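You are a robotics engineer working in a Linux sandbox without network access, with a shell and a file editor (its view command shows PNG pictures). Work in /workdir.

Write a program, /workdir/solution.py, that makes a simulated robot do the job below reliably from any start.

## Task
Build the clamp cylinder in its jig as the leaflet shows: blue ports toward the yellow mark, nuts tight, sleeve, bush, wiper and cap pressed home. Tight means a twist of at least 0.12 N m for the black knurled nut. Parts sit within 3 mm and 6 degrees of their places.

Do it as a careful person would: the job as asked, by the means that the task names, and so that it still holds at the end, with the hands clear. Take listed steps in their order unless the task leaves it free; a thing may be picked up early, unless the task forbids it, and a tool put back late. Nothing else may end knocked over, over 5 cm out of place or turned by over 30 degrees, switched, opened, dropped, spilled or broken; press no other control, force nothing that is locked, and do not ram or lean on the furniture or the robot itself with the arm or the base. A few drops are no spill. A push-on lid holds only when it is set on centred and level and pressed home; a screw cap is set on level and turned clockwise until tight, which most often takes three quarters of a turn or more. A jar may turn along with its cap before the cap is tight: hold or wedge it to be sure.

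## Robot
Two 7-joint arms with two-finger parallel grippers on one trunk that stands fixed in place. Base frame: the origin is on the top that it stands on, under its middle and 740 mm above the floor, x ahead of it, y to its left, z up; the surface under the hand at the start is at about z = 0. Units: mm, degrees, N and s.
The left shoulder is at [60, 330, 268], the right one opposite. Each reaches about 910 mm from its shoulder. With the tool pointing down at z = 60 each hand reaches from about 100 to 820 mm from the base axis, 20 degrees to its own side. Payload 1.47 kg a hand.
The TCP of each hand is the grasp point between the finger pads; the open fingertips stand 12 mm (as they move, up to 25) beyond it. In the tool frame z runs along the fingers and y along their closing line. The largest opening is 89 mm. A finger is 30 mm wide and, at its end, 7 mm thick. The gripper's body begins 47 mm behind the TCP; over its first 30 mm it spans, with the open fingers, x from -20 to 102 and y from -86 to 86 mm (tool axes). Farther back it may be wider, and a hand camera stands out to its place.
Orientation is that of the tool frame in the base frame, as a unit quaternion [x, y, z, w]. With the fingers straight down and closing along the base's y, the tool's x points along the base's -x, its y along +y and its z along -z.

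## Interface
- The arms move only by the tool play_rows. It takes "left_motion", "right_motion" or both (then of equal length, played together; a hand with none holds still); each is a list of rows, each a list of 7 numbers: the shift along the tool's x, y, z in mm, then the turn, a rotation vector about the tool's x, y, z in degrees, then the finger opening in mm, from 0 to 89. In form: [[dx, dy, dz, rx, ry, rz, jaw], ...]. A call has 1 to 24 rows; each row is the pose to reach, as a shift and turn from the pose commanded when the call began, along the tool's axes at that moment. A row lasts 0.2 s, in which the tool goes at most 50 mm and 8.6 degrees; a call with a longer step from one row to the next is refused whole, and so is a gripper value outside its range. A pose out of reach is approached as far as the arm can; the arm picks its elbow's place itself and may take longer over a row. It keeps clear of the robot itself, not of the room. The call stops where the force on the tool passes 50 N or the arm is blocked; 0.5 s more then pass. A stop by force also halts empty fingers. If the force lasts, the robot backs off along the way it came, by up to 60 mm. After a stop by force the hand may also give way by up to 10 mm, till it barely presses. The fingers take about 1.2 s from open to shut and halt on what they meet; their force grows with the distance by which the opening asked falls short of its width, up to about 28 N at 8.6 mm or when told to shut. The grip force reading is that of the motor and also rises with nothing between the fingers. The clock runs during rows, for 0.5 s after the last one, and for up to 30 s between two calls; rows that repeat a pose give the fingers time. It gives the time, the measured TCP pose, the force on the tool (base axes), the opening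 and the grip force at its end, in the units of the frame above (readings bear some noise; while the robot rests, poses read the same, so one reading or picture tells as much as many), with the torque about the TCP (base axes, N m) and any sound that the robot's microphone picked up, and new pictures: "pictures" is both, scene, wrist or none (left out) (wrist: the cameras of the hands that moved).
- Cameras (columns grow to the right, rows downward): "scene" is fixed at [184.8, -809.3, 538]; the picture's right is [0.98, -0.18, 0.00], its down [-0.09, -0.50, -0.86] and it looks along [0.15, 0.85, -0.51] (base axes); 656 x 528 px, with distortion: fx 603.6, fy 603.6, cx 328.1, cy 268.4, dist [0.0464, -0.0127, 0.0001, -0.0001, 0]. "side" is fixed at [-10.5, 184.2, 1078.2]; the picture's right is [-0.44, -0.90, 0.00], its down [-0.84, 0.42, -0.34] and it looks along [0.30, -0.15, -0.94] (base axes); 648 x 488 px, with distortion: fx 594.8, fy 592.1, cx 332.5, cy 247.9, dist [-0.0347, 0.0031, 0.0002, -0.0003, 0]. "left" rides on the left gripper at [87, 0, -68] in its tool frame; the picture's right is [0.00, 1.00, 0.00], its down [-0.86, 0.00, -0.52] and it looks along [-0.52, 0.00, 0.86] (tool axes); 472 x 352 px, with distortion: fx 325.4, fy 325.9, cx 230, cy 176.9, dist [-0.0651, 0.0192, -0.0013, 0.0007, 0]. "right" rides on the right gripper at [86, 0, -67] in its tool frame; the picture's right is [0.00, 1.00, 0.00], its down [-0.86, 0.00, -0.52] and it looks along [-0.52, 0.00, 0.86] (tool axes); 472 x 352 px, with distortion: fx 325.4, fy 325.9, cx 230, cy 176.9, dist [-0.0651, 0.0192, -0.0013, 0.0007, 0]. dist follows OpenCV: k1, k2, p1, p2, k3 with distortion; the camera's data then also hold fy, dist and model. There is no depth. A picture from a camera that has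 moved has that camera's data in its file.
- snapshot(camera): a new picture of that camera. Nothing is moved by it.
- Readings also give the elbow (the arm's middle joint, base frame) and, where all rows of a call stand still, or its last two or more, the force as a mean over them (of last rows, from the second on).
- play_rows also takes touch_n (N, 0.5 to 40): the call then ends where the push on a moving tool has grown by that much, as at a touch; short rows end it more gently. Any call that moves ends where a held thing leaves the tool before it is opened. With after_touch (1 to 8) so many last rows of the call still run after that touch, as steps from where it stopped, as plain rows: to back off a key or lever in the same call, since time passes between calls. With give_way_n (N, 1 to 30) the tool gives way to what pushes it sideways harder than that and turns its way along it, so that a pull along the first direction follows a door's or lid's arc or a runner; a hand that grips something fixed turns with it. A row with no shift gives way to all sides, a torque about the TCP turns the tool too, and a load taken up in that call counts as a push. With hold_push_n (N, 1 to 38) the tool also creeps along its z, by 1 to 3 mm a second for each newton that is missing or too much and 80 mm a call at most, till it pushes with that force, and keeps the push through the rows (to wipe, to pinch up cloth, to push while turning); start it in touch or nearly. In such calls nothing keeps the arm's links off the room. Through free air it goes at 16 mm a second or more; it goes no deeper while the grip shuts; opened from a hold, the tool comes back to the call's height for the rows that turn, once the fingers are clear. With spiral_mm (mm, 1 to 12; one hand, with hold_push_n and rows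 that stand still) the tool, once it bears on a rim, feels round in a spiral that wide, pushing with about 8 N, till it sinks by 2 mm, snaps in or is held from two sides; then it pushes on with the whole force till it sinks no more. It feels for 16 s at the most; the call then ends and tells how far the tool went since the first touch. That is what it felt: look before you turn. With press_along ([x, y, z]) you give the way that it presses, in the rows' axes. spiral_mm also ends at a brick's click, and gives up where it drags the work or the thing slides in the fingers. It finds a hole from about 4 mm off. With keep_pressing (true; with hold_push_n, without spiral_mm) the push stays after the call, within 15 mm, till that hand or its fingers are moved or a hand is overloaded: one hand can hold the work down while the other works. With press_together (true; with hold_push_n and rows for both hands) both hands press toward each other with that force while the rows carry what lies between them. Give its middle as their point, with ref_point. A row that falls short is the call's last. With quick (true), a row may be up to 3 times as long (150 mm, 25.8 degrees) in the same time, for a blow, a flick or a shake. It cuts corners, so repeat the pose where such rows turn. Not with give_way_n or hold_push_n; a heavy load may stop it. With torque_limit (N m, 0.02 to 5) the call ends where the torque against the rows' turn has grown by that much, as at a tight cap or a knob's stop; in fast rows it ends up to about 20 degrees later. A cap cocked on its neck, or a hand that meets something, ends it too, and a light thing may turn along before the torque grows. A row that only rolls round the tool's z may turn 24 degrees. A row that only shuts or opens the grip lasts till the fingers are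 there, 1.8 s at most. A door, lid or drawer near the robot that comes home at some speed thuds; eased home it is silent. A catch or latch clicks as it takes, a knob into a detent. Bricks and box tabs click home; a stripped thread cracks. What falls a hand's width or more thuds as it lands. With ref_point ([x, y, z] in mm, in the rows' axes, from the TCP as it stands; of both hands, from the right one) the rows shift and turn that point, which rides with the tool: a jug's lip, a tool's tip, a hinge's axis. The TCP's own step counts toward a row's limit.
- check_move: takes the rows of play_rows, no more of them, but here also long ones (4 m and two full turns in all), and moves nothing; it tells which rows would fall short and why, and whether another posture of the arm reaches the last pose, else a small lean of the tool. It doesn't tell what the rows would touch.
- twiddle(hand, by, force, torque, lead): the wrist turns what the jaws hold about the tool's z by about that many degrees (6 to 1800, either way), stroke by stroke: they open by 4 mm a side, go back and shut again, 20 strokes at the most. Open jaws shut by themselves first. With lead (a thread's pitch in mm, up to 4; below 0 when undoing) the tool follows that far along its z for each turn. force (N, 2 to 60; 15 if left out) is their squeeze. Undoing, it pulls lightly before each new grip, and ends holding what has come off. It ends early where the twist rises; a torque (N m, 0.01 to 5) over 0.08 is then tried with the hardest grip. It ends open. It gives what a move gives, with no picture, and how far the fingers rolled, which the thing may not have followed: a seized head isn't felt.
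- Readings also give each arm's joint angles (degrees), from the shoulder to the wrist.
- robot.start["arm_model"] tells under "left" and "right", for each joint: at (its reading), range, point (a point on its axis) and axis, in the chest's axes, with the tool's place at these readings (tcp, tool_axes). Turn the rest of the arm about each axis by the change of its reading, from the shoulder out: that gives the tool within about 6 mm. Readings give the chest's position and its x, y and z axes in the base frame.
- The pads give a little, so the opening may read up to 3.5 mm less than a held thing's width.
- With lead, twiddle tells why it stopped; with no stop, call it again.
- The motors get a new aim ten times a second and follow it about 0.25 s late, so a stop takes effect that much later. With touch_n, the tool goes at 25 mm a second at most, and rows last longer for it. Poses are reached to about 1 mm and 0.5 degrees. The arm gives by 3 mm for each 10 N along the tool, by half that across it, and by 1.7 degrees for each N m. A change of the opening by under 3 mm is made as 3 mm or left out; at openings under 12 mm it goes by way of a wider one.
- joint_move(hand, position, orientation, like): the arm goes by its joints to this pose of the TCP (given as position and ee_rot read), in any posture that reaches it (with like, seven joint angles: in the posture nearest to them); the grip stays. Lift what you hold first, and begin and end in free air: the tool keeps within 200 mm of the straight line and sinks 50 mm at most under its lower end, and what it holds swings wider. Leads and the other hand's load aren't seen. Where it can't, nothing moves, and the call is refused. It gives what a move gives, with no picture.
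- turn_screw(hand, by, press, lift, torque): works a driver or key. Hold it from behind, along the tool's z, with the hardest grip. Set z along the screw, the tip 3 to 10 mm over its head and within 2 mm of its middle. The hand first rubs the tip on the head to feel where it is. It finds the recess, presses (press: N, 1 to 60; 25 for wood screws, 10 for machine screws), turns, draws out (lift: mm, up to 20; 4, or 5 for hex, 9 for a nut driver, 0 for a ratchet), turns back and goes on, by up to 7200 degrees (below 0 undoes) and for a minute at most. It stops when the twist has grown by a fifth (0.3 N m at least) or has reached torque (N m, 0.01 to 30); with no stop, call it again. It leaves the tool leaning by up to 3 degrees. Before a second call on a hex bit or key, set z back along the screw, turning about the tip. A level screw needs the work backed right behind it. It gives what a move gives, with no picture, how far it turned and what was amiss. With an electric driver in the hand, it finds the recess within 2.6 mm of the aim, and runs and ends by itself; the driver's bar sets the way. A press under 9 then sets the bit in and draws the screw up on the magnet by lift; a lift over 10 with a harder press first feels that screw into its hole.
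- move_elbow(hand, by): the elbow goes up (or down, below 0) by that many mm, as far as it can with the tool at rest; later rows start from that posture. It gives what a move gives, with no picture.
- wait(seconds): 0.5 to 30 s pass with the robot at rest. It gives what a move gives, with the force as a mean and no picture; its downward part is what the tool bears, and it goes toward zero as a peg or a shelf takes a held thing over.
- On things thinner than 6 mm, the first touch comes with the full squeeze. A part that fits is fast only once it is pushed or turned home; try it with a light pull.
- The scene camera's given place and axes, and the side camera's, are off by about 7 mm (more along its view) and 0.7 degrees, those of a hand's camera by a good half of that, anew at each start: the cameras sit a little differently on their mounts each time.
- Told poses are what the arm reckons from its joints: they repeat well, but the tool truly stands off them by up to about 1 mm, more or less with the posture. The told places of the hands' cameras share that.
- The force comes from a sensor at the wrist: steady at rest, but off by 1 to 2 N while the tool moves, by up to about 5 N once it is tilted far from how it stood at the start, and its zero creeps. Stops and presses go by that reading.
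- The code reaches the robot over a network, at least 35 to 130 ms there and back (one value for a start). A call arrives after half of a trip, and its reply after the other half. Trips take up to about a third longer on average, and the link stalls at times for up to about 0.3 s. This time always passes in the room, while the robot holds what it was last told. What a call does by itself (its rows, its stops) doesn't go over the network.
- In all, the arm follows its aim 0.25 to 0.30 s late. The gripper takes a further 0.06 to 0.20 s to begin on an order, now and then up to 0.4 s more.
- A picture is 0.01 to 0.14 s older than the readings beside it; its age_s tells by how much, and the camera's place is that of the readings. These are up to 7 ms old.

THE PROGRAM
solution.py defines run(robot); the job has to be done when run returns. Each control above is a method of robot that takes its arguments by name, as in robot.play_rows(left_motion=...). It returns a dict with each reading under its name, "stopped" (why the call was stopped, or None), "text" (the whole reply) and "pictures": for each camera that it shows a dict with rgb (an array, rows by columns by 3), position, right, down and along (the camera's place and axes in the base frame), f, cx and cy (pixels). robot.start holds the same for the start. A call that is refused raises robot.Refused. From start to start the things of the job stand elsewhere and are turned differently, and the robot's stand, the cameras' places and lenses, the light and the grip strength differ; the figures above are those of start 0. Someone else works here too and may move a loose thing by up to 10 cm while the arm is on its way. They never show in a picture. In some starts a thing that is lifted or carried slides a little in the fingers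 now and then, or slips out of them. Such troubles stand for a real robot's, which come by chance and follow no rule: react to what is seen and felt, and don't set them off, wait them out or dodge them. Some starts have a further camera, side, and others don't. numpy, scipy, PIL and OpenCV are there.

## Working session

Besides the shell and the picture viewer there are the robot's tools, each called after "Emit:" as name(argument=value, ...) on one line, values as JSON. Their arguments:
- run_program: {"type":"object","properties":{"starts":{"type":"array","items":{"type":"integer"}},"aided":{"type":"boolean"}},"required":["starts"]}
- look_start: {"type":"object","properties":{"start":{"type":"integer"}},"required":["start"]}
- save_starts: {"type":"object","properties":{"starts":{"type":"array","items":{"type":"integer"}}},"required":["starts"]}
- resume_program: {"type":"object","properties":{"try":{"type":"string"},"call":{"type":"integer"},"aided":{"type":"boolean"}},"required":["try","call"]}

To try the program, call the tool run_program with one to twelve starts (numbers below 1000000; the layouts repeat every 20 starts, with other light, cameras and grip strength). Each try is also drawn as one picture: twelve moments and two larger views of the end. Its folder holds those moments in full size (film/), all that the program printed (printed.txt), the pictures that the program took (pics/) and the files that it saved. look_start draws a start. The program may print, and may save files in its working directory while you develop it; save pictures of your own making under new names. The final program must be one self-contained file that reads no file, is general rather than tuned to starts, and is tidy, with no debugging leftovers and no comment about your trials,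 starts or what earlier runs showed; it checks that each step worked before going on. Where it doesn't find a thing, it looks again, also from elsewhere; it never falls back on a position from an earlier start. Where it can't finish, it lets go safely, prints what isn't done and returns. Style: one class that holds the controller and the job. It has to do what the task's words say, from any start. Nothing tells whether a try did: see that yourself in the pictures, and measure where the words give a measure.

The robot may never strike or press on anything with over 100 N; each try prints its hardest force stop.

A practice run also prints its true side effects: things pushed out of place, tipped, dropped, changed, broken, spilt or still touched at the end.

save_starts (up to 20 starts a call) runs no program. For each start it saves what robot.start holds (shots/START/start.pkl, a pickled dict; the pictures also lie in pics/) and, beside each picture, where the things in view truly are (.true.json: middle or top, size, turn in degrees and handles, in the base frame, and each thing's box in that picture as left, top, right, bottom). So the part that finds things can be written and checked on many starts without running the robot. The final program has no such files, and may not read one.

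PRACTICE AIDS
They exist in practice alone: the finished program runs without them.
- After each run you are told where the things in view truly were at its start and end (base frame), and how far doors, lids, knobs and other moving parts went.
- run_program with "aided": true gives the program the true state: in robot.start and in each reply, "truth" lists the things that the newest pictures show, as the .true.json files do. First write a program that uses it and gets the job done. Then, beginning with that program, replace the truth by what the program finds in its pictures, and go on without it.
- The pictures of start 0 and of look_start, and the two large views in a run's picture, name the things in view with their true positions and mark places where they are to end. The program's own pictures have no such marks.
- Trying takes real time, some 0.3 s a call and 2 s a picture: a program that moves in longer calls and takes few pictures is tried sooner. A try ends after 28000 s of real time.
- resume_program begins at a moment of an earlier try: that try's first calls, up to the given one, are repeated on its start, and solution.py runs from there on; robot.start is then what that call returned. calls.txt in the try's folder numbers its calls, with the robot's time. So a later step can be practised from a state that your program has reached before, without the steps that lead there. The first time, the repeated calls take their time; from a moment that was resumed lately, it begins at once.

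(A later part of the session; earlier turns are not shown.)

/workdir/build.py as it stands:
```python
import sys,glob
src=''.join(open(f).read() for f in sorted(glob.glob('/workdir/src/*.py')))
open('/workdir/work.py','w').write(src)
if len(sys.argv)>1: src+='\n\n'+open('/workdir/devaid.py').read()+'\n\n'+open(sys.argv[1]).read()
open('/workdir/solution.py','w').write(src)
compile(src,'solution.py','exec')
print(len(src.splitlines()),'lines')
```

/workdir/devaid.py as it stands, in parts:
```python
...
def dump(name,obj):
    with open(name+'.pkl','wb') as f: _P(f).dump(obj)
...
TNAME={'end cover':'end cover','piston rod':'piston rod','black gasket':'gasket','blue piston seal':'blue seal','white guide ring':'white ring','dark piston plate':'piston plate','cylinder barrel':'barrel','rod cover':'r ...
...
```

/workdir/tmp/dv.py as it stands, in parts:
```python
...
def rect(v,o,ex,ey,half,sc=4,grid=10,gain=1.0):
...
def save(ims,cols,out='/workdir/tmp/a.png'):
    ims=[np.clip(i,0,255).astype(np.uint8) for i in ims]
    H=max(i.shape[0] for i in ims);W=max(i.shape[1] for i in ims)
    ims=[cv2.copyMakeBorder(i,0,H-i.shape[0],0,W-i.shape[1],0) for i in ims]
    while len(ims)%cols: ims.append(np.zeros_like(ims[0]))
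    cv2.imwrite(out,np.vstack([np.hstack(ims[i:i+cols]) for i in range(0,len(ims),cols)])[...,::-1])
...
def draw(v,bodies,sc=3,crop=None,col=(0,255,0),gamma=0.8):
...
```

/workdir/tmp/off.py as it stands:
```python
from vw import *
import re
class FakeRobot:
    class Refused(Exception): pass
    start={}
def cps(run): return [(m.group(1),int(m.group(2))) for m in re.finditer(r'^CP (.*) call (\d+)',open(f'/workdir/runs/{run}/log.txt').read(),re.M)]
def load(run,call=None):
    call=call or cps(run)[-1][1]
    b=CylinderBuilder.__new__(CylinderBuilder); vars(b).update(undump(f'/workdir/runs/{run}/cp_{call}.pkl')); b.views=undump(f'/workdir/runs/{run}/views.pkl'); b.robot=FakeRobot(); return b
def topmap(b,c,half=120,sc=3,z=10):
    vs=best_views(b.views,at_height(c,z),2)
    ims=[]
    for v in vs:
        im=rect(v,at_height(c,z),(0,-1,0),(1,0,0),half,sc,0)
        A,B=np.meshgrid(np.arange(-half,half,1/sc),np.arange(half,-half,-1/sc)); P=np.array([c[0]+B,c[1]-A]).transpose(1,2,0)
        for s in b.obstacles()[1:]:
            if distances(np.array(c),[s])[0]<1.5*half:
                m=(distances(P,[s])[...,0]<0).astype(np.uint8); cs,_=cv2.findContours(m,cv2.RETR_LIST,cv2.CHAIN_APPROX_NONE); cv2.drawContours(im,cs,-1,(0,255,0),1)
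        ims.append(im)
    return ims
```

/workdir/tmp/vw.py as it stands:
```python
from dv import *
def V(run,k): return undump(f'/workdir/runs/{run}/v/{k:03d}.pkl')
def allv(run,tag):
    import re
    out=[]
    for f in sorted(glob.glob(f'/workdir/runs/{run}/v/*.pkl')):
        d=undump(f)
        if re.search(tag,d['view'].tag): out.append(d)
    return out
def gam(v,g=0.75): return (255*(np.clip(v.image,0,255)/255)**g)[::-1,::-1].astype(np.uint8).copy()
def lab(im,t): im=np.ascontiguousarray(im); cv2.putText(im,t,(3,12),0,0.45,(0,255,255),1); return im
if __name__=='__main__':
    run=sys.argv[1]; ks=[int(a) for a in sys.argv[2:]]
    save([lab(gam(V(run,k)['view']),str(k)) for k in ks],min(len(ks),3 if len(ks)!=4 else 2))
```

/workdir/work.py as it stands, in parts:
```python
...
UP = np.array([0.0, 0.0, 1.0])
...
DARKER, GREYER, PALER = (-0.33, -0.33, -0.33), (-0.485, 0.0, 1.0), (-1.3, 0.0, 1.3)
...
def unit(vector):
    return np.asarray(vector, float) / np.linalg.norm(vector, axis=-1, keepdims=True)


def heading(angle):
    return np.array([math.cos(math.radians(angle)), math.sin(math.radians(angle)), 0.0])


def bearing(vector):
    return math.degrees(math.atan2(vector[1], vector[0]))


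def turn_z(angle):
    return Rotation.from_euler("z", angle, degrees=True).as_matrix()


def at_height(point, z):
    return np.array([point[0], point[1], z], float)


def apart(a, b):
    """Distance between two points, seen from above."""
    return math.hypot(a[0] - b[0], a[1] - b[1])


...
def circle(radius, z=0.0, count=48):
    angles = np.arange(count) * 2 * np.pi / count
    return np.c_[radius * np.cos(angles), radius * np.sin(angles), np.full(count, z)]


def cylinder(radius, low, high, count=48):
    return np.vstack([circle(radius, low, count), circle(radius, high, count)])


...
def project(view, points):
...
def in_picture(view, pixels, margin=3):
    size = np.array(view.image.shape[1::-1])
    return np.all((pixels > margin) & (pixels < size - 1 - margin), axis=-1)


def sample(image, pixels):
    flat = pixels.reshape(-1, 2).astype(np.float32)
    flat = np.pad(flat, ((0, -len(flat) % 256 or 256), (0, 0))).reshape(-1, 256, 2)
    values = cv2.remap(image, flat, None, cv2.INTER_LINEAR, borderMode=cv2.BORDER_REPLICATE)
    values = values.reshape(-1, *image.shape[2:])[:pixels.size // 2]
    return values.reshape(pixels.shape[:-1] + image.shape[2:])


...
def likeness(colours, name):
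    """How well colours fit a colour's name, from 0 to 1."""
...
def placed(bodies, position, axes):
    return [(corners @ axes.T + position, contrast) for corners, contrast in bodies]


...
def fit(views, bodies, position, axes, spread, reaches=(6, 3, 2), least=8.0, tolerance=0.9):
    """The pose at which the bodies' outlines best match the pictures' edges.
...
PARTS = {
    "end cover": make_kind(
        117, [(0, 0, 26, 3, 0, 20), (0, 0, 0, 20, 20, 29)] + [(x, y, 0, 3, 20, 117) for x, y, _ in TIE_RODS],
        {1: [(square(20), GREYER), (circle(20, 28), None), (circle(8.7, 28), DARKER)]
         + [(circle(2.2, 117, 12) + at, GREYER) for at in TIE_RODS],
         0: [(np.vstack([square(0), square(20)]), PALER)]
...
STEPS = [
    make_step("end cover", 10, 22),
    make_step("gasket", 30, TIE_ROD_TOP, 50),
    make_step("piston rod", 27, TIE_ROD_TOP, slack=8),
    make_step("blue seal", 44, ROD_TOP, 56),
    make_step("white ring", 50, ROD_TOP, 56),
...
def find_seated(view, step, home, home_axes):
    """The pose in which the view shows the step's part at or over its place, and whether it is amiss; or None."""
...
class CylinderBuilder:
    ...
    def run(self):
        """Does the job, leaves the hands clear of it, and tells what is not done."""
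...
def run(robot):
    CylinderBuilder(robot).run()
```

```bash
cd /workdir && python3 build.py >/dev/null && cd tmp && cat > t62.py <<'E'
from off import *
import collections,pickle
from multiprocessing import Pool
def job(run):
    out=[]
    txt=open(f'/workdir/runs/{run}/log.txt').read()
    S=[(m.group(1),int(m.group(2))) for m in re.finditer(r'SIGHT (.*?) v (\d+) ',txt)]
    for name,k in S:
        d=V(run,k); v=d['view']; n=len(d['built'])
        T=v.truth or []
        for tag,idx in (('present',n-1),('absent',n)):
            if idx>=len(STEPS): continue
            step=STEPS[idx]
            if step.name=='nut': continue
            home=d['jig_by'][v.camera]+UP*(step.foot+PARTS[step.name].height/2); axes=turn_z(d['jig'].yaw+180)
            if tag=='present':
                ok=[t for t in T if TNAME.get(t['name'])==step.name and apart(t['centre'],home)<5 and abs(t['centre'][2]-home[2])<22]
                if not ok: tag='gone'
            seen=[]
            orig=work.shows_in_place
            def spy(view,part): seen.append(part); return orig(view,part)
            work.shows_in_place=spy
            f=work.find_seated(v,step,home,axes); work.shows_in_place=orig
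            out.append((idx,step.name,tag,round(float(seen[0].match),2),round(seen[0].tilt),f and (round(float(f.match),2),bool(f.amiss),round(f.position[2]-home[2])),run,k,ok[0]['centre'][2]-home[2] if tag=='present' else None))
    return out
if __name__=='__main__':
    runs=[f.split('/')[-2] for f in sorted(glob.glob('/workdir/runs/0[56]*/log.txt')) if f.split('/')[-2][:3] in ('058','059','062')]
    with Pool(2) as p: R=sum(p.map(job,runs),[])
    pickle.dump(R,open('t62.pkl','wb'))
    for idx in sorted({r[0] for r in R}):
        P=sorted(r[3] for r in R if r[0]==idx and r[2]=='present'); A=sorted((r[3] for r in R if r[0]==idx and r[2]!='present'),reverse=True)
        print(idx,STEPS[idx].name,'present',len(P),P[:7],'| absent',len(A),A[:7],'accepted',sum(r[5] is not None for r in R if r[0]==idx and r[2]!='present'),'missed',sum(r[5] is None for r in R if r[0]==idx and r[2]=='present'))
E
time python3 t62.py
```

```text
0 end cover present 32 [0.61, 0.62, 0.62, 0.63, 0.63, 0.64, 0.64] | absent 0 [] accepted 0 missed 0
1 gasket present 55 [0.36, 0.39, 0.41, 0.42, 0.43, 0.46, 0.47] | absent 32 [0.48, 0.47, 0.47, 0.46, 0.46, 0.44, 0.42] accepted 5 missed 1
2 piston rod present 31 [0.37, 0.39, 0.41, 0.41, 0.41, 0.42, 0.43] | absent 56 [0.61, 0.58, 0.56, 0.52, 0.52, 0.52, 0.5] accepted 46 missed 0
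3 blue seal present 60 [0.57, 0.58, 0.6, 0.62, 0.63, 0.64, 0.65] | absent 37 [0.36, 0.33, 0.33, 0.32, 0.31, 0.29, 0.28] accepted 8 missed 0
4 white ring present 35 [0.62, 0.62, 0.66, 0.67, 0.67, 0.69, 0.74] | absent 70 [0.7, 0.69, 0.68, 0.67, 0.66, 0.65, 0.65] accepted 54 missed 0
5 piston plate present 35 [0.42, 0.43, 0.44, 0.46, 0.46, 0.47, 0.5] | absent 40 [0.46, 0.45, 0.44, 0.44, 0.42, 0.42, 0.4] accepted 26 missed 0
6 sleeve present 31 [0.3, 0.3, 0.31, 0.31, 0.31, 0.32, 0.32] | absent 35 [0.2, 0.17, 0.17, 0.17, 0.14, 0.14, 0.14] accepted 4 missed 0
7 barrel present 30 [0.47, 0.49, 0.5, 0.51, 0.52, 0.52, 0.54] | absent 31 [0.13, 0.13, 0.12, 0.11, 0.1, 0.1, 0.09] accepted 3 missed 0
8 gasket present 29 [0.53, 0.53, 0.55, 0.56, 0.56, 0.56, 0.56] | absent 31 [0.47, 0.46, 0.43, 0.42, 0.42, 0.41, 0.41] accepted 15 missed 0
9 rod cover present 31 [0.49, 0.56, 0.57, 0.57, 0.59, 0.6, 0.61] | absent 30 [0.19, 0.18, 0.17, 0.15, 0.15, 0.14, 0.13] accepted 0 missed 0
14 bush present 30 [0.29, 0.29, 0.29, 0.31, 0.33, 0.34, 0.34] | absent 30 [0.06, 0.05, 0.05, 0.05, 0.05, 0.05, 0.05] accepted 0 missed 0
15 wiper present 30 [0.0, 0.0, 0.0, 0.0, 0.05, 0.12, 0.34] | absent 31 [0.17, 0.15, 0.14, 0.0, 0.0, 0.0, 0.0] accepted 0 missed 4
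16 cap present 29 [0.69, 0.74, 0.74, 0.74, 0.77, 0.79, 0.79] | absent 31 [0.26, 0.23, 0.13, 0.13, 0.11, 0.09, 0.07] accepted 1 missed 0
real	1m24.749s
user	2m45.571s
sys	0m0.407s
```

```bash
cd /workdir/tmp && cat > t63.py <<'E'
from off import *
import pickle
R=pickle.load(open('t62.pkl','rb'))
def crop(run,k,z,half=45,sc=2.2):
    d=V(run,k); v=d['view']; c=at_height(d['jig_by'][v.camera],z)
    ex=unit(np.cross(c-v.origin,UP)); ey=unit(np.cross(ex,c-v.origin))
    return lab(rect(v,c,ex,ey,half,sc,0,1.2),f'{run[-2:]}/{k}')
ims=[]
for idx,z in eval(sys.argv[1]):
    P=sorted((r for r in R if r[0]==idx and r[2]=='present'),key=lambda r:r[3])[:3]
    A=sorted((r for r in R if r[0]==idx and r[2]!='present'),key=lambda r:-(r[5][0] if r[5] else 0))[:3]
    print(idx,[(r[3],r[5],r[8] and round(r[8])) for r in P+A])
    ims+=[crop(r[6],r[7],z) for r in P+A]
save(ims,6)
E
python3 t63.py "[(1,35),(2,90),(5,58),(8,92),(15,135)]"
```

```text
1 [(0.36, (0.36, False, 1), 4), (0.39, (0.39, False, 0), 8), (0.41, (0.41, False, 5), 5), (0.48, (0.48, False, 6), None), (0.47, (0.47, False, 6), None), (0.47, (0.47, False, 6), None)]
2 [(0.37, (0.37, False, -1), 0), (0.39, (0.39, False, 0), 0), (0.41, (0.41, False, -1), 0), (0.05, (0.68, True, 52), None), (0.25, (0.66, True, 63), None), (0.61, (0.61, False, -2), None)]
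5 [(0.42, (0.42, False, 4), -5), (0.43, (0.43, False, 4), -5), (0.44, (0.44, False, 5), -5), (0.25, (0.68, True, 85), None), (0.22, (0.61, True, 88), None), (0.14, (0.6, True, 65), None)]
8 [(0.53, (0.53, False, 0), np.float64(0.0)), (0.53, (0.53, False, 0), np.float64(0.0)), (0.55, (0.55, False, 0), np.float64(0.0)), (0.29, (0.76, True, 64), None), (0.29, (0.72, True, 57), None), (0.3, (0.72, True, 60), None)]
15 [(0.0, None, 12), (0.0, (0.56, False, 10), 11), (0.0, None, 12), (0.14, None, None), (0.0, None, None), (0.0, None, None)]
```

View /workdir/tmp/a.png

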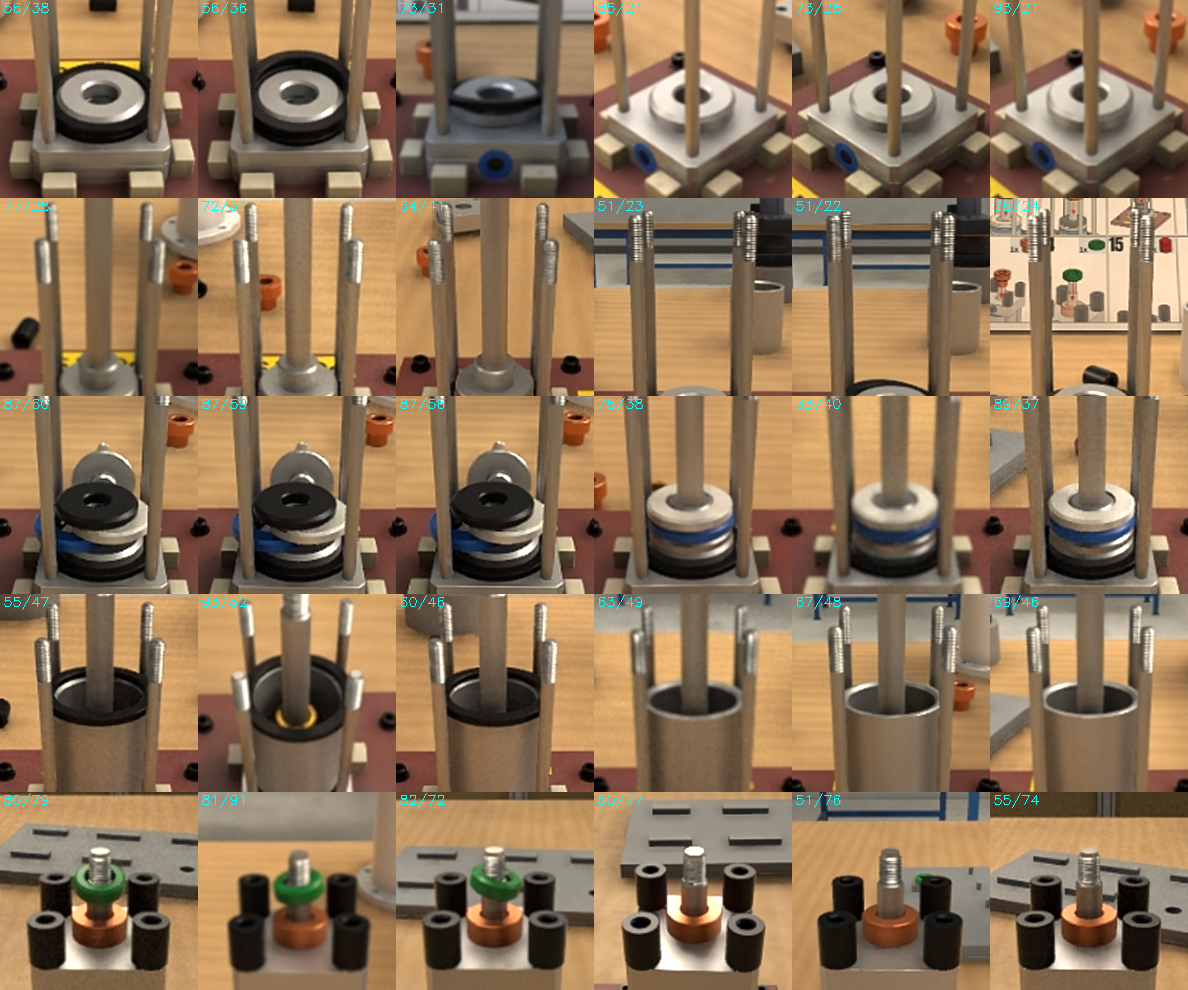

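```bash
cd /workdir/tmp && cat > t64.py <<'E'
from off import *
import collections,pickle
from multiprocessing import Pool
def colour_of(view,part):
    kind=PARTS[part.name]
    if part.name=='piston rod':
        f=fit([view],[(cylinder(6,-25,50),None)],part.position,part.axes,(1,1,0,1,1,0),(4,2))
        return f.match,f.seen
    col=next(iter(kind.patterns.values()))[0][0]
    toward=bearing((view.origin-part.position)@part.axes)
    out=[]
    for r,z in ((kind.radius-0.3,kind.height/4),):
        wall=np.array([r*heading(toward+a)+UP*z for a in range(-24,25,8)])@part.axes.T+part.position
        px=project(view,wall)
        out.append((likeness(sample(view.image,px),col)*in_picture(view,px)).mean())
    return out[0],part.seen
def job(run):
    out=[]
    txt=open(f'/workdir/runs/{run}/log.txt').read()
    S=[(m.group(1),int(m.group(2))) for m in re.finditer(r'SIGHT (.*?) v (\d+) ',txt)]
    for name,k in S:
        d=V(run,k); v=d['view']; n=len(d['built'])
        T=v.truth or []
        if run=='062_start87' and n>3: continue
        for tag,idx in (('present',n-1),('absent',n))+((('absent',2),) if n==1 else ()):
            if idx>=len(STEPS): continue
            step=STEPS[idx]
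            if step.name=='nut' and tag=='absent' or PARTS[step.name].period: continue
            c=d['built'][-1].position-d['jig'].middle if step.name=='nut' else np.zeros(3)
            home=d['jig_by'][v.camera]+at_height(c,step.foot+PARTS[step.name].height/2); axes=turn_z(d['jig'].yaw+180)
            if tag=='present' and step.name!='nut':
                ok=[t for t in T if TNAME.get(t['name'])==step.name and apart(t['centre'],home)<8 and abs(t['centre'][2]-home[2])<22]
                if not ok: tag='gone'
            seen=[]
            orig=work.shows_in_place
            def spy(view,part): seen.append(part); return False
            work.shows_in_place=spy
            bests=[]
            of=work.fit_part
            def fp(*a,**k):
                r=of(*a,**k); bests.append((a[4],r)); return r
            work.fit_part=fp
            work.find_seated(v,step,home,axes); work.shows_in_place=orig; work.fit_part=of
            hi=[r for s,r in bests if s[0]==2]
            hi=[(round(float(r.match),2),round(float(colour_of(v,r)[0]),2),int(r.seen),round(r.position[2]-home[2])) for r in hi]
            c,s=colour_of(v,seen[0])
            out.append((idx,step.name,tag,round(float(seen[0].match),2),round(float(c),2),int(s),run,k,hi))
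    return out
if __name__=='__main__':
    runs=[f.split('/')[-2] for f in sorted(glob.glob('/workdir/runs/0[56]*/log.txt')) if f.split('/')[-2][:3] in ('058','059','062')]
    with Pool(2) as p: R=sum(p.map(job,runs),[])
    pickle.dump(R,open('t64.pkl','wb'))
    for idx in sorted({r[0] for r in R}):
        P=sorted((r[4],r[3]) for r in R if r[0]==idx and r[2]=='present'); A=sorted(((r[4],r[3]) for r in R if r[0]==idx and r[2]!='present'),reverse=True)
        print(idx,STEPS[idx].name,'present',len(P),P[:6],'\n      absent',len(A),A[:6])
        H=sorted((h for r in R if r[0]==idx and r[2]!='present' for h in r[8] if h[1]>0.4),reverse=True); print('      high absent',H[:5])
    print([max(r[8]) for r in R if r[0]==15 and r[2]=='present' and r[3]<0.2])
E
time python3 t64.py
```

```text
1 gasket present 55 [(0.3, 0.58), (0.52, 0.47), (0.58, 0.43), (0.67, 0.42), (0.73, 0.66), (0.74, 0.66)] 
      absent 32 [(0.52, 0.29), (0.46, 0.42), (0.32, 0.44), (0.26, 0.33), (0.26, 0.27), (0.23, 0.41)]
      high absent [(0.36, 0.43, 75, 5), (0.35, 0.43, 74, 8), (0.32, 0.54, 73, 78), (0.32, 0.43, 77, 6), (0.3, 0.5, 75, 77)]
2 piston rod present 31 [(0.5, 0.47), (0.65, 0.46), (0.7, 0.41), (0.7, 0.51), (0.71, 0.52), (0.75, 0.42)] 
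      absent 88 [(0.55, 0.12), (0.45, 0.24), (0.44, 0.61), (0.41, 0.17), (0.39, 0.35), (0.38, 0.19)]
      high absent [(0.51, 0.42, 50, 33), (0.46, 0.49, 51, 90), (0.4, 0.43, 50, 73), (0.39, 0.59, 49, 35), (0.36, 0.46, 50, 71)]
3 blue seal present 60 [(1.0, 0.57), (1.0, 0.58), (1.0, 0.6), (1.0, 0.62), (1.0, 0.63), (1.0, 0.64)] 
      absent 32 [(0.0, 0.32), (0.0, 0.28), (0.0, 0.27), (0.0, 0.25), (0.0, 0.24), (0.0, 0.23)]
      high absent []
4 white ring present 35 [(0.0, 0.62), (0.0, 0.66), (0.0, 0.74), (0.0, 0.75), (0.0, 0.75), (0.0, 0.75)] 
      absent 60 [(0.25, 0.22), (0.09, 0.27), (0.03, 0.29), (0.0, 0.7), (0.0, 0.69), (0.0, 0.68)]
      high absent [(0.42, 0.69, 28, 107), (0.39, 0.43, 54, 86), (0.27, 0.41, 55, 63), (0.26, 0.41, 53, 60), (0.25, 0.52, 54, 91)]
5 piston plate present 30 [(0.87, 0.72), (1.0, 0.46), (1.0, 0.5), (1.0, 0.52), (1.0, 0.55), (1.0, 0.58)] 
      absent 35 [(0.47, 0.2), (0.37, 0.44), (0.33, 0.22), (0.2, 0.23), (0.19, 0.29), (0.18, 0.26)]
      high absent [(0.55, 0.42, 57, 85), (0.53, 0.43, 57, 85), (0.23, 0.62, 61, 88), (0.22, 0.46, 59, 84), (0.2, 0.58, 60, 87)]
6 sleeve present 30 [(0.0, 0.31), (0.0, 0.43), (0.01, 0.44), (0.02, 0.31), (0.06, 0.37), (0.1, 0.32)] 
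      absent 30 [(0.0, 0.17), (0.0, 0.14), (0.0, 0.14), (0.0, 0.13), (0.0, 0.1), (0.0, 0.1)]
      high absent [(0.41, 0.42, 64, 90), (0.35, 0.43, 64, 91)]
7 barrel present 30 [(0.0, 0.5), (0.0, 0.57), (0.0, 0.6), (0.0, 0.61), (0.0, 0.63), (0.0, 0.63)] 
      absent 30 [(0.26, 0.06), (0.23, 0.09), (0.16, 0.1), (0.14, 0.12), (0.14, 0.06), (0.0, 0.13)]
      high absent [(0.58, 0.99, 120, 67), (0.56, 1.0, 137, 94), (0.52, 0.79, 123, 64), (0.51, 0.87, 115, 66), (0.51, 0.81, 119, 64)]
8 gasket present 30 [(0.28, 0.37), (0.3, 0.63), (0.5, 0.6), (0.56, 0.57), (0.71, 0.59), (0.75, 0.62)] 
      absent 30 [(1.0, 0.43), (1.0, 0.4), (1.0, 0.4), (1.0, 0.38), (1.0, 0.37), (1.0, 0.33)]
      high absent [(0.72, 0.75, 76, 57), (0.72, 0.71, 74, 60), (0.72, 0.71, 73, 58), (0.7, 0.53, 76, 57), (0.68, 0.61, 71, 57)]
10 nut present 30 [(0.03, 0.76), (0.04, 0.76), (0.12, 0.65), (0.15, 0.67), (0.26, 0.57), (0.26, 0.67)] 
      absent 0 []
      high absent []
11 nut present 30 [(0.0, 0.57), (0.0, 0.61), (0.02, 0.66), (0.04, 0.65), (0.05, 0.71), (0.18, 0.73)] 
      absent 0 []
      high absent []
12 nut present 30 [(0.0, 0.73), (0.18, 0.74), (0.48, 0.72), (0.49, 0.74), (0.51, 0.67), (0.57, 0.6)] 
      absent 0 []
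      high absent []
13 nut present 30 [(0.21, 0.69), (0.3, 0.71), (0.42, 0.74), (0.5, 0.7), (0.56, 0.61), (0.61, 0.67)] 
      absent 0 []
      high absent []
14 bush present 30 [(1.0, 0.29), (1.0, 0.29), (1.0, 0.29), (1.0, 0.31), (1.0, 0.33), (1.0, 0.34)] 
      absent 30 [(0.0, 0.06), (0.0, 0.05), (0.0, 0.05), (0.0, 0.05), (0.0, 0.05), (0.0, 0.05)]
      high absent []
15 wiper present 30 [(0.0, 0.0), (0.0, 0.0), (0.0, 0.0), (0.0, 0.0), (0.0, 0.05), (0.0, 0.12)] 
      absent 31 [(0.0, 0.17), (0.0, 0.15), (0.0, 0.14), (0.0, 0.0), (0.0, 0.0), (0.0, 0.0)]
      high absent []
16 cap present 29 [(0.32, 0.74), (0.32, 0.84), (0.45, 0.77), (0.47, 0.89), (0.52, 0.74), (0.57, 0.79)] 
      absent 31 [(0.0, 0.26), (0.0, 0.23), (0.0, 0.13), (0.0, 0.13), (0.0, 0.11), (0.0, 0.09)]
      high absent []
[(0.64, 1.0, 39, 10), (0.53, 0.29, 35, 14), (0.56, 1.0, 36, 10), (0.5, 1.0, 35, 12), (0.55, 1.0, 37, 12), (0.33, 1.0, 34, 11)]
real	2m50.661s
user	5m27.530s
sys	0m0.321s
```

```bash
cd /workdir/tmp && python3 - <<'E'
s=open('t64.py').read()
i=s.index("    col=next"); j=s.index("def job")
s=s[:i]+'''    col=next(iter(kind.patterns.values()))[0][0]
    r={'gasket':23.3,'blue seal':15.5,'white ring':15.5,'piston plate':15,'sleeve':8.5,'barrel':22.2,'nut':5.5,'bush':10,'wiper':9,'cap':4}[part.name]
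    top=circle(r,kind.height/2,24)@part.axes.T+part.position
    px=project(view,top)
    return (likeness(sample(view.image,px),col)*in_picture(view,px)).mean(),part.seen
'''+s[j:]
open('t65.py','w').write(s.replace('t64.pkl','t65.pkl'))
E
time python3 t65.py
```

```text
1 gasket present 55 [(0.39, 0.42), (0.41, 0.43), (0.44, 0.5), (0.47, 0.63), (0.48, 0.61), (0.5, 0.49)] 
      absent 32 [(0.16, 0.41), (0.13, 0.46), (0.13, 0.46), (0.12, 0.27), (0.12, 0.22), (0.12, 0.16)]
      high absent []
2 piston rod present 31 [(0.5, 0.47), (0.65, 0.46), (0.7, 0.41), (0.7, 0.51), (0.71, 0.52), (0.75, 0.42)] 
      absent 88 [(0.55, 0.12), (0.45, 0.24), (0.44, 0.61), (0.41, 0.17), (0.39, 0.35), (0.38, 0.19)]
      high absent [(0.51, 0.42, 50, 33), (0.46, 0.49, 51, 90), (0.4, 0.43, 50, 73), (0.39, 0.59, 49, 35), (0.36, 0.46, 50, 71)]
3 blue seal present 60 [(0.26, 0.86), (0.41, 0.77), (0.46, 0.67), (0.51, 0.62), (0.52, 0.64), (0.52, 0.66)] 
      absent 32 [(0.0, 0.32), (0.0, 0.28), (0.0, 0.27), (0.0, 0.25), (0.0, 0.24), (0.0, 0.23)]
      high absent [(0.39, 0.55, 59, 108), (0.35, 0.45, 60, 109), (0.31, 0.41, 56, 110)]
4 white ring present 35 [(0.66, 0.67), (0.69, 0.75), (0.71, 0.77), (0.72, 0.76), (0.74, 0.81), (0.75, 0.79)] 
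      absent 60 [(0.17, 0.23), (0.15, 0.7), (0.14, 0.65), (0.14, 0.27), (0.12, 0.28), (0.12, 0.22)]
      high absent [(0.88, 0.61, 53, 108), (0.86, 0.45, 53, 99), (0.84, 0.45, 53, 99), (0.82, 0.82, 55, 106), (0.63, 0.41, 57, 98)]
5 piston plate present 30 [(0.11, 0.58), (0.11, 0.68), (0.11, 0.7), (0.12, 0.72), (0.57, 0.46), (0.63, 0.58)] 
      absent 35 [(0.19, 0.25), (0.14, 0.29), (0.13, 0.22), (0.11, 0.44), (0.09, 0.13), (0.08, 0.1)]
      high absent [(0.55, 0.42, 57, 85), (0.53, 0.45, 57, 85), (0.51, 0.41, 62, 80), (0.5, 0.66, 59, 69), (0.48, 0.43, 56, 74)]
6 sleeve present 30 [(0.3, 0.38), (0.46, 0.37), (0.49, 0.42), (0.49, 0.43), (0.51, 0.31), (0.56, 0.44)] 
      absent 30 [(0.02, 0.1), (0.02, 0.06), (0.01, 0.13), (0.0, 0.17), (0.0, 0.14), (0.0, 0.14)]
      high absent []
7 barrel present 30 [(0.8, 0.56), (0.81, 0.51), (0.82, 0.6), (0.82, 0.6), (0.83, 0.6), (0.84, 0.62)] 
      absent 30 [(0.75, 0.11), (0.41, 0.1), (0.35, 0.12), (0.25, 0.06), (0.21, 0.13), (0.19, 0.13)]
      high absent [(0.5, 0.42, 122, 64), (0.48, 1.0, 117, 65), (0.48, 0.94, 119, 69), (0.48, 0.44, 119, 68), (0.47, 0.98, 120, 87)]
8 gasket present 30 [(0.4, 0.37), (0.44, 0.56), (0.46, 0.55), (0.47, 0.58), (0.5, 0.56), (0.52, 0.53)] 
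      absent 30 [(0.47, 0.42), (0.43, 0.38), (0.41, 0.32), (0.41, 0.3), (0.38, 0.4), (0.35, 0.3)]
      high absent [(0.62, 0.41, 76, 53), (0.6, 0.54, 73, 54), (0.59, 0.49, 78, 55), (0.58, 0.49, 74, 54), (0.58, 0.42, 74, 60)]
10 nut present 30 [(0.0, 0.59), (0.0, 0.6), (0.0, 0.61), (0.0, 0.64), (0.0, 0.64), (0.0, 0.65)] 
      absent 0 []
      high absent []
11 nut present 30 [(0.0, 0.54), (0.0, 0.54), (0.0, 0.64), (0.0, 0.65), (0.0, 0.67), (0.0, 0.67)] 
      absent 0 []
      high absent []
12 nut present 30 [(0.0, 0.51), (0.0, 0.6), (0.0, 0.67), (0.0, 0.69), (0.0, 0.7), (0.0, 0.72)] 
      absent 0 []
      high absent []
13 nut present 30 [(0.0, 0.54), (0.0, 0.61), (0.0, 0.63), (0.0, 0.65), (0.0, 0.67), (0.0, 0.67)] 
      absent 0 []
      high absent []
14 bush present 30 [(0.13, 0.34), (0.17, 0.29), (0.21, 0.29), (0.23, 0.33), (0.25, 0.4), (0.27, 0.35)] 
      absent 30 [(0.0, 0.06), (0.0, 0.05), (0.0, 0.05), (0.0, 0.05), (0.0, 0.05), (0.0, 0.05)]
      high absent []
15 wiper present 30 [(0.29, 0.42), (0.32, 0.4), (0.34, 0.0), (0.35, 0.0), (0.35, 0.45), (0.36, 0.46)] 
      absent 31 [(0.0, 0.17), (0.0, 0.15), (0.0, 0.14), (0.0, 0.0), (0.0, 0.0), (0.0, 0.0)]
      high absent []
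16 cap present 29 [(0.0, 0.69), (0.0, 0.74), (0.0, 0.86), (0.0, 0.88), (0.0, 0.89), (0.0, 0.89)] 
      absent 31 [(0.0, 0.26), (0.0, 0.23), (0.0, 0.13), (0.0, 0.13), (0.0, 0.11), (0.0, 0.09)]
      high absent []
[(0.64, 0.79, 39, 10), (0.53, 0.22, 35, 14), (0.56, 0.72, 36, 10), (0.5, 0.75, 35, 12), (0.55, 0.75, 37, 12), (0.33, 0.68, 34, 11)]
real	2m36.636s
user	5m0.981s
sys	0m0.346s
```

```bash
cd /workdir && for f in runs/0{53,56,58,59,62}_*/log.txt; do awk -v r=$(basename $(dirname $f)) '/^CP piston rod/{on=1;n=0} /^CP blue/{on=0} on&&/choose_grasp -> /{g=$0} on&&/measure True/{m=$0} on&&/look [0-9]+ /{l=$0} on&&/SLIDE/{s=$0; ll=l;n=0} on&&/feel->/{n++; lf=$0} on&&/insert ->/{gsub(/ +/," ",s); gsub(/ +/," ",ll); sub(/.*err/,"",m); sub(/.*grasp\(/,"",g); sub(/.*look [0-9]+ [a-z]+/,"",ll); sub(/.* w [0-9.]+ [0-9.]+/,"",s); print r, substr(g,1,22), "err" m, substr(ll,1,58), s, "n", n}' $f; done 2>/dev/null | sed 's/  */ /g; s/_start/ /' | cut -c1-170
```

```text
053 40 left yaw270 lean-15 as err [ 0.2 -1.2 -0.7] gasket[-0.9, 0.3, 32.0]t0 [0. 0. 0.] [0. 0. 0.] n 8
053 41 left yaw225 lean0 asid err [ 1.1 1. -0.3] piston [-0.4, 0.2, 212.0]t0 gasket[-0.4, 1.2, 32.0]t0 [-3.8 -0.3 2.9] [0.3 0.9 0. ] n 1
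053 43 left yaw105 lean-15 as err [ 0.1 -1. 0.1] piston [-0.3, 0.6, 211.0]t0 gasket[-1.3, 0.6, 32.0]t0 [-3.8 0.1 2. ] [-0.1 2.6 0. ] n 1
053 46 left yaw195 lean0 asid err [2. 0.9 0.6] piston [-1.5, -0.1, 212.0]t0 gasket[-0.5, -0.1, 32.0]t0 [0. 0. 0.] [0. 0. 0.] n 1
053 47 left yaw165 lean0 asid err [-0.2 -0.1 -0.8] piston [0.0, 0.3, 213.0]t0 gasket[0.0, -0.7, 32.0]t0 [0. 0. 0.] [0. 0. 0.] n 1
056 44 left yaw195 lean0 asid err [ 1.1 0. -0.2] piston [-1.0, 0.2, 212.0]t0 gasket[-0.0, 0.2, 32.0]t0 [0. 0. 0.] [0. 0. 0.] n 1
056 48 left yaw165 lean-30 as err [ 3.1 0.4 -0.5] piston [-3.3, 0.4, 213.0]t0 gasket[-1.3, -0.6, 32.0]t0 [-3.2 0. 3.7] [ 0.3 0.6 -0. ] n 1
056 49 left yaw255 lean-15 as err [ 0.4 1.1 -0.2] piston [-0.8, 1.7, 212.0]t0 gasket[0.2, -0.3, 32.0]t0 [-3.7 -0.3 2.9] [ 0.3 1.5 -0. ] n 1
056 52 right yaw225 lean0 asi err [-0. 0.7 -0.9] piston [-0.2, -0.9, 213.0]t0 gasket[0.8, 0.1, 32.0]t0 [0. 0. 0.] [0. 0. 0.] n 1
056 54 right yaw225 lean0 asi err [ 0.1 -0.5 -0.9] piston [0.4, -1.0, 213.0]t0 gasket[-0.6, 1.0, 32.0]t0 [0. 0. 0.] [0. 0. 0.] n 1
056 58 right yaw195 lean0 asi err [ 0.3 -0. -1.1] piston [-0.3, 0.8, 214.0]t0 gasket[0.7, -0.2, 32.0]t0 [0. 0. 0.] [0. 0. 0.] n 1
056 59 left yaw210 lean0 asid err [-0.2 -0.2 -0.8] piston [-0.5, 0.5, 213.0]t0 gasket[-0.5, 1.5, 32.0]t0 [-3. -0.1 4.3] [ 0.4 -0.8 0. ] n 1
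058 50 right yaw240 lean0 asi err [1.1 1.2 0.2] piston [-1.3, 0.1, 212.0]t0 gasket[0.7, 1.1, 32.0]t0 [0. 0. 0.] [0. 0. 0.] n 1
058 51 right yaw225 lean0 asi err [ 0.1 -0.3 -0.4] piston [-0.2, -0.6, 212.0]t0 gasket[-0.2, -0.6, 32.0]t0 [-3.9 -0.1 2.9] [0.1 1. 0. ] n 1
058 55 left yaw210 lean-30 as err [ 1.5 0.2 -0.3] piston [-0.4, -0.1, 212.0]t0 gasket[-0.4, -0.1, 32.0]t0 [-3.4 -0. 5.5] [-0.1 1.7 0. ] n 2
058 56 right yaw225 lean0 asi err [1.4 0.1 0.6] piston [-0.9, 0.7, 212.0]t0 gasket[-0.9, 0.7, 36.0]t0 gas [0. 0. 0.] [0. 0. 0.] n 1
058 57 left yaw195 lean0 asid err [ 0.7 -0.2 0.1] piston [-1.1, -0.1, 210.0]t0 gasket[0.9, -0.1, 32.0]t0 [0. 0. 0.] [0. 0. 0.] n 1
058 60 left yaw240 lean0 asid err [-0.8 -1.4 -0.5] gasket[-0.4, -0.6, 32.0]t0 [0. 0. 0.] [0. 0. 0.] n 1
058 73 left yaw165 lean0 asid err [ 0.1 -0. 0.2] piston [-0.2, 0.5, 212.0]t0 gasket[-0.2, 0.5, 32.0]t0 [0. 0. 0.] [0. 0. 0.] n 1
058 78 right yaw195 lean0 asi err [-1. -0. -0.4] piston [0.9, -0.1, 213.0]t0 gasket[0.9, -0.1, 32.0]t0 [0. 0. 0.] [0. 0. 0.] n 1
059 61 left yaw225 lean0 asid err [ 1.8 1.6 -0.1] piston [-1.5, 1.5, 212.0]t0 gasket[0.5, 0.5, 32.0]t0 [0. 0. 0.] [0. 0. 0.] n 1
059 62 left yaw173 lean0 asid err [ 0.7 1.4 -0.3] gasket[-0.3, -0.5, 32.0]t0 [0. 0. 0.] [0. 0. 0.] n 1
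059 63 left yaw105 lean-15 as err [ 1.1 -0.7 -0.4] piston [-1.1, 0.5, 213.0]t0 gasket[-0.1, -0.5, 32.0]t0 [0. 0. 0.] [0. 0. 0.] n 1
059 64 left yaw195 lean0 asid err [ 0.7 0.1 -1. ] piston [-0.5, 0.4, 214.0]t0 gasket[-0.5, 1.4, 32.0]t0 [0. 0. 0.] [0. 0. 0.] n 1
059 65 left yaw165 lean0 asid err [ 0.1 0.7 -0.7] piston [0.3, 0.0, 213.0]t0 gasket[-0.7, 1.0, 32.0]t0 [0. 0. 0.] [0. 0. 0.] n 1
059 66 left yaw195 lean0 asid err [ 0.8 -0.1 -0.3] piston [-1.2, 0.1, 212.0]t0 gasket[-0.2, 0.1, 32.0]t0 [0. 0. 0.] [0. 0. 0.] n 1
059 67 left yaw165 lean0 asid err [ 0.7 -0.2 -0.3] piston [0.1, 0.3, 212.0]t0 gasket[-0.9, 0.3, 32.0]t0 [0. 0. 0.] [0. 0. 0.] n 1
059 68 left yaw165 lean-30 as err [ 2.7 -0.9 0.4] piston [-1.6, 2.6, 212.0]t0 gasket[-0.6, 0.6, 32.0]t0 [ 1. -0. 2.2] [-0.2 -3.3 0. ] n 1
059 69 left yaw255 lean-15 as err [0.2 2. 0.6] piston [-1.2, 2.1, 211.0]t0 gasket[0.8, 0.1, 32.0]t0 [-3.9 -0.1 2.7] [0. 3.2 0. ] n 1
059 72 right yaw225 lean0 asi err [ 0.8 0.2 -0.6] piston [-0.4, -0.5, 212.0]t0 gasket[-0.4, -0.5, 32.0]t0 [-3.8 -0.1 4.3] [ 0.2 -0. 0. ] n 1
059 76 right yaw225 lean0 asi err [ 1.2 0.3 -0.4] piston [-0.6, -0.5, 212.0]t0 gasket[-0.6, 0.5, 32.0]t0 [-3.3 0. 5.1] [ 0. -1. -0.] n 1
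059 77 left yaw195 lean0 asid err [ 0.9 -0.4 -0. ] piston [-1.5, 0.2, 212.0]t0 gasket[-0.5, 0.2, 32.0]t0 [-3.4 -0.1 5.1] [ 0.3 -0.6 -0. ] n 1
062 80 left yaw180 lean0 asid err [ 0.4 -1.2 -0.2] gasket[0.2, -0.7, 32.0]t0 [0. 0. 0.] [0. 0. 0.] n 1
062 81 left yaw225 lean0 asid err [ 1.3 2. -0.1] piston [-3.2, 0.1, 212.0]t0 gasket[-1.2, 0.1, 32.0]t0 [0. 0. 0.] [0. 0. 0.] n 1
062 82 left yaw173 lean0 asid err [-0. -0.4 0.1] gasket[0.4, -0.3, 32.0]t0 [0. 0. 0.] [0. 0. 0.] n 2
062 83 left yaw105 lean-15 as err [ 0.5 -0.1 -0.6] piston [0.7, -1.0, 213.0]t0 gasket[-0.3, 0.0, 32.0]t0 [0. 0. 0.] [0. 0. 0.] n 1
062 84 left yaw195 lean0 asid err [1.3 0.2 0.1] piston [-1.8, 0.5, 212.0]t0 gasket[0.2, -0.5, 32.0]t0 [0. 0. 0.] [0. 0. 0.] n 1
062 85 left yaw165 lean0 asid err [ 0.6 0.3 -0.3] piston [0.2, 0.4, 212.0]t0 gasket[0.2, 0.4, 32.0]t0 [0. 0. 0.] [0. 0. 0.] n 1
062 86 left yaw195 lean0 asid err [ 1.3 0.1 -0.3] piston [-1.5, 0.0, 213.0]t0 gasket[-0.5, 0.0, 32.0]t0 [0. 0. 0.] [0. 0. 0.] n 1
062 87 left yaw165 lean0 asid err [ 1.8 -0.5 0.2] piston [-1.0, 0.3, 212.0]t0 gasket[-0.0, -0.7, 32.0]t0 [ 3.2 -0.2 -3.2] [-0. -1. -0.] n 14
062 88 left yaw165 lean-30 as err [ 4.2 -1.3 0.6] piston [-3.2, 2.9, 211.0]t0 gasket[-0.2, -0.1, 32.0]t0 [0.6 0. 2.1] [-0.1 -3. 0. ] n 1
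062 89 left yaw255 lean-15 as err [-0.2 1. -0.1] piston [-1.2, 0.9, 212.0]t0 gasket[-0.2, -0.1, 32.0]t0 [-4.2 0.3 2.8] [-0.1 1.8 0. ] n 1
062 93 left yaw165 lean0 asid err [ 0.4 -0.3 -0. ] piston [-0.4, -0.1, 212.0]t0 gasket[-0.4, -0.1, 32.0]t0 [0. 0. 0.] [0. 0. 0.] n 1
062 94 right yaw225 lean0 asi err [ 0.6 -0.6 -0.7] piston [-0.9, 0.2, 213.0]t0 gasket[0.1, -2.8, 37.0]t11 [0. 0. 0.] [0. 0. 0.] n 1
```

```bash
cd /workdir/tmp && cat > t66.py <<'E'
from off import *
import pickle
D=[]
for f in sorted(glob.glob('/workdir/runs/0[56]*/log.txt')):
    run=f.split('/')[-2]
    if run[:3] not in ('053','056','058','059','062'): continue
    for m in re.finditer(r'look (\d+) \w+.*\n *measure True piston rod@\[([^\]]*)\] z\[[^\]]*1\.0\]',open(f).read()):
        d=V(run,int(m.group(1))); v=d['view']
        T=[t for t in v.truth if t['name']=='piston rod']
        if T and 'pick' in v.tag: D.append((run,int(m.group(1)),v,np.array(T[0]['centre']),np.array(m.group(2).split(),float)))
pickle.dump([(r,k,c,p) for r,k,v,c,p in D],open('t66.pkl','wb'))
VAR={'cur':[(circle(18.8, 17), GREYER), (circle(4.2, 127), GREYER)],
 'flange':[(circle(18.8, 17), GREYER)],
 'cyl':[(cylinder(18.8,12,17), GREYER)],
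 'cylnone':[(cylinder(18.8,12,17), None)],
 'cyl+top':[(cylinder(18.8,12,17), GREYER), (circle(4.2, 127), GREYER)],
 'half':[(cylinder(18.8,15,17), GREYER), (circle(4.2, 127), GREYER)],
 }
for name,B in VAR.items():
    B=[(c-UP*63.5,k) for c,k in B]; E={}
    for run,k,v,c,p in D:
        f=fit([v],B,at_height(p,63.5),np.eye(3),(3,3,0.7,0,0,0),(8,4,2))
        h=unit(at_height(c-v.origin,0)); el=round(math.degrees(math.asin(unit(v.origin-at_height(c,17))[2]))/20)*20
        E.setdefault(el,[]).append(((f.position-c)@h,f.match,f.seen))
    print(name,' | '.join(f'el{el} n{len(e)} mean{np.mean([x[0] for x in e]):.1f} sd{np.std([x[0] for x in e]):.1f} max{max(abs(x[0]) for x in e):.1f} m{np.mean([x[1] for x in e]):.2f}' for el,e in sorted(E.items())))
ims=[draw(v,placed(PARTS['piston rod'].outlines[1],p,np.eye(3)),1) for run,k,v,c,p in D if run in('062_start88','062_start87','056_start48')]
print([(r,k,(p-c).round(1)) for r,k,v,c,p in D if r in('062_start88','062_start87','056_start48')])
save(ims,3)
E
python3 t66.py
```

```text
cur el60 n48 mean-1.0 sd1.0 max4.6 m0.61 | el80 n30 mean-0.5 sd0.8 max2.4 m0.72
flange el60 n48 mean-1.1 sd0.9 max3.7 m0.67 | el80 n30 mean-0.8 sd0.9 max2.6 m0.75
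cyl el60 n48 mean-0.1 sd1.1 max3.7 m0.58 | el80 n30 mean-0.0 sd1.0 max2.3 m0.63
cylnone el60 n48 mean-0.1 sd1.2 max3.4 m0.55 | el80 n30 mean-0.1 sd1.1 max2.6 m0.54
cyl+top el60 n48 mean-0.2 sd1.2 max4.6 m0.57 | el80 n30 mean-0.1 sd0.7 max1.9 m0.69
half el60 n48 mean-0.7 sd1.1 max4.7 m0.60 | el80 n30 mean-0.4 sd0.8 max2.0 m0.73
[('056_start48', 27, array([ 1.7,  0.3, -0.5])), ('056_start48', 28, array([ 3.1,  0.4, -0.5])), ('062_start87', 30, array([ 1.1, -0.2, -0.5])), ('062_start87', 31, array([ 1.8, -0.5,  0.2])), ('062_start88', 30, array([ 1.4, -0.9, -0.4])), ('062_start88', 31, array([ 4.2, -1.3,  0.6]))]
```

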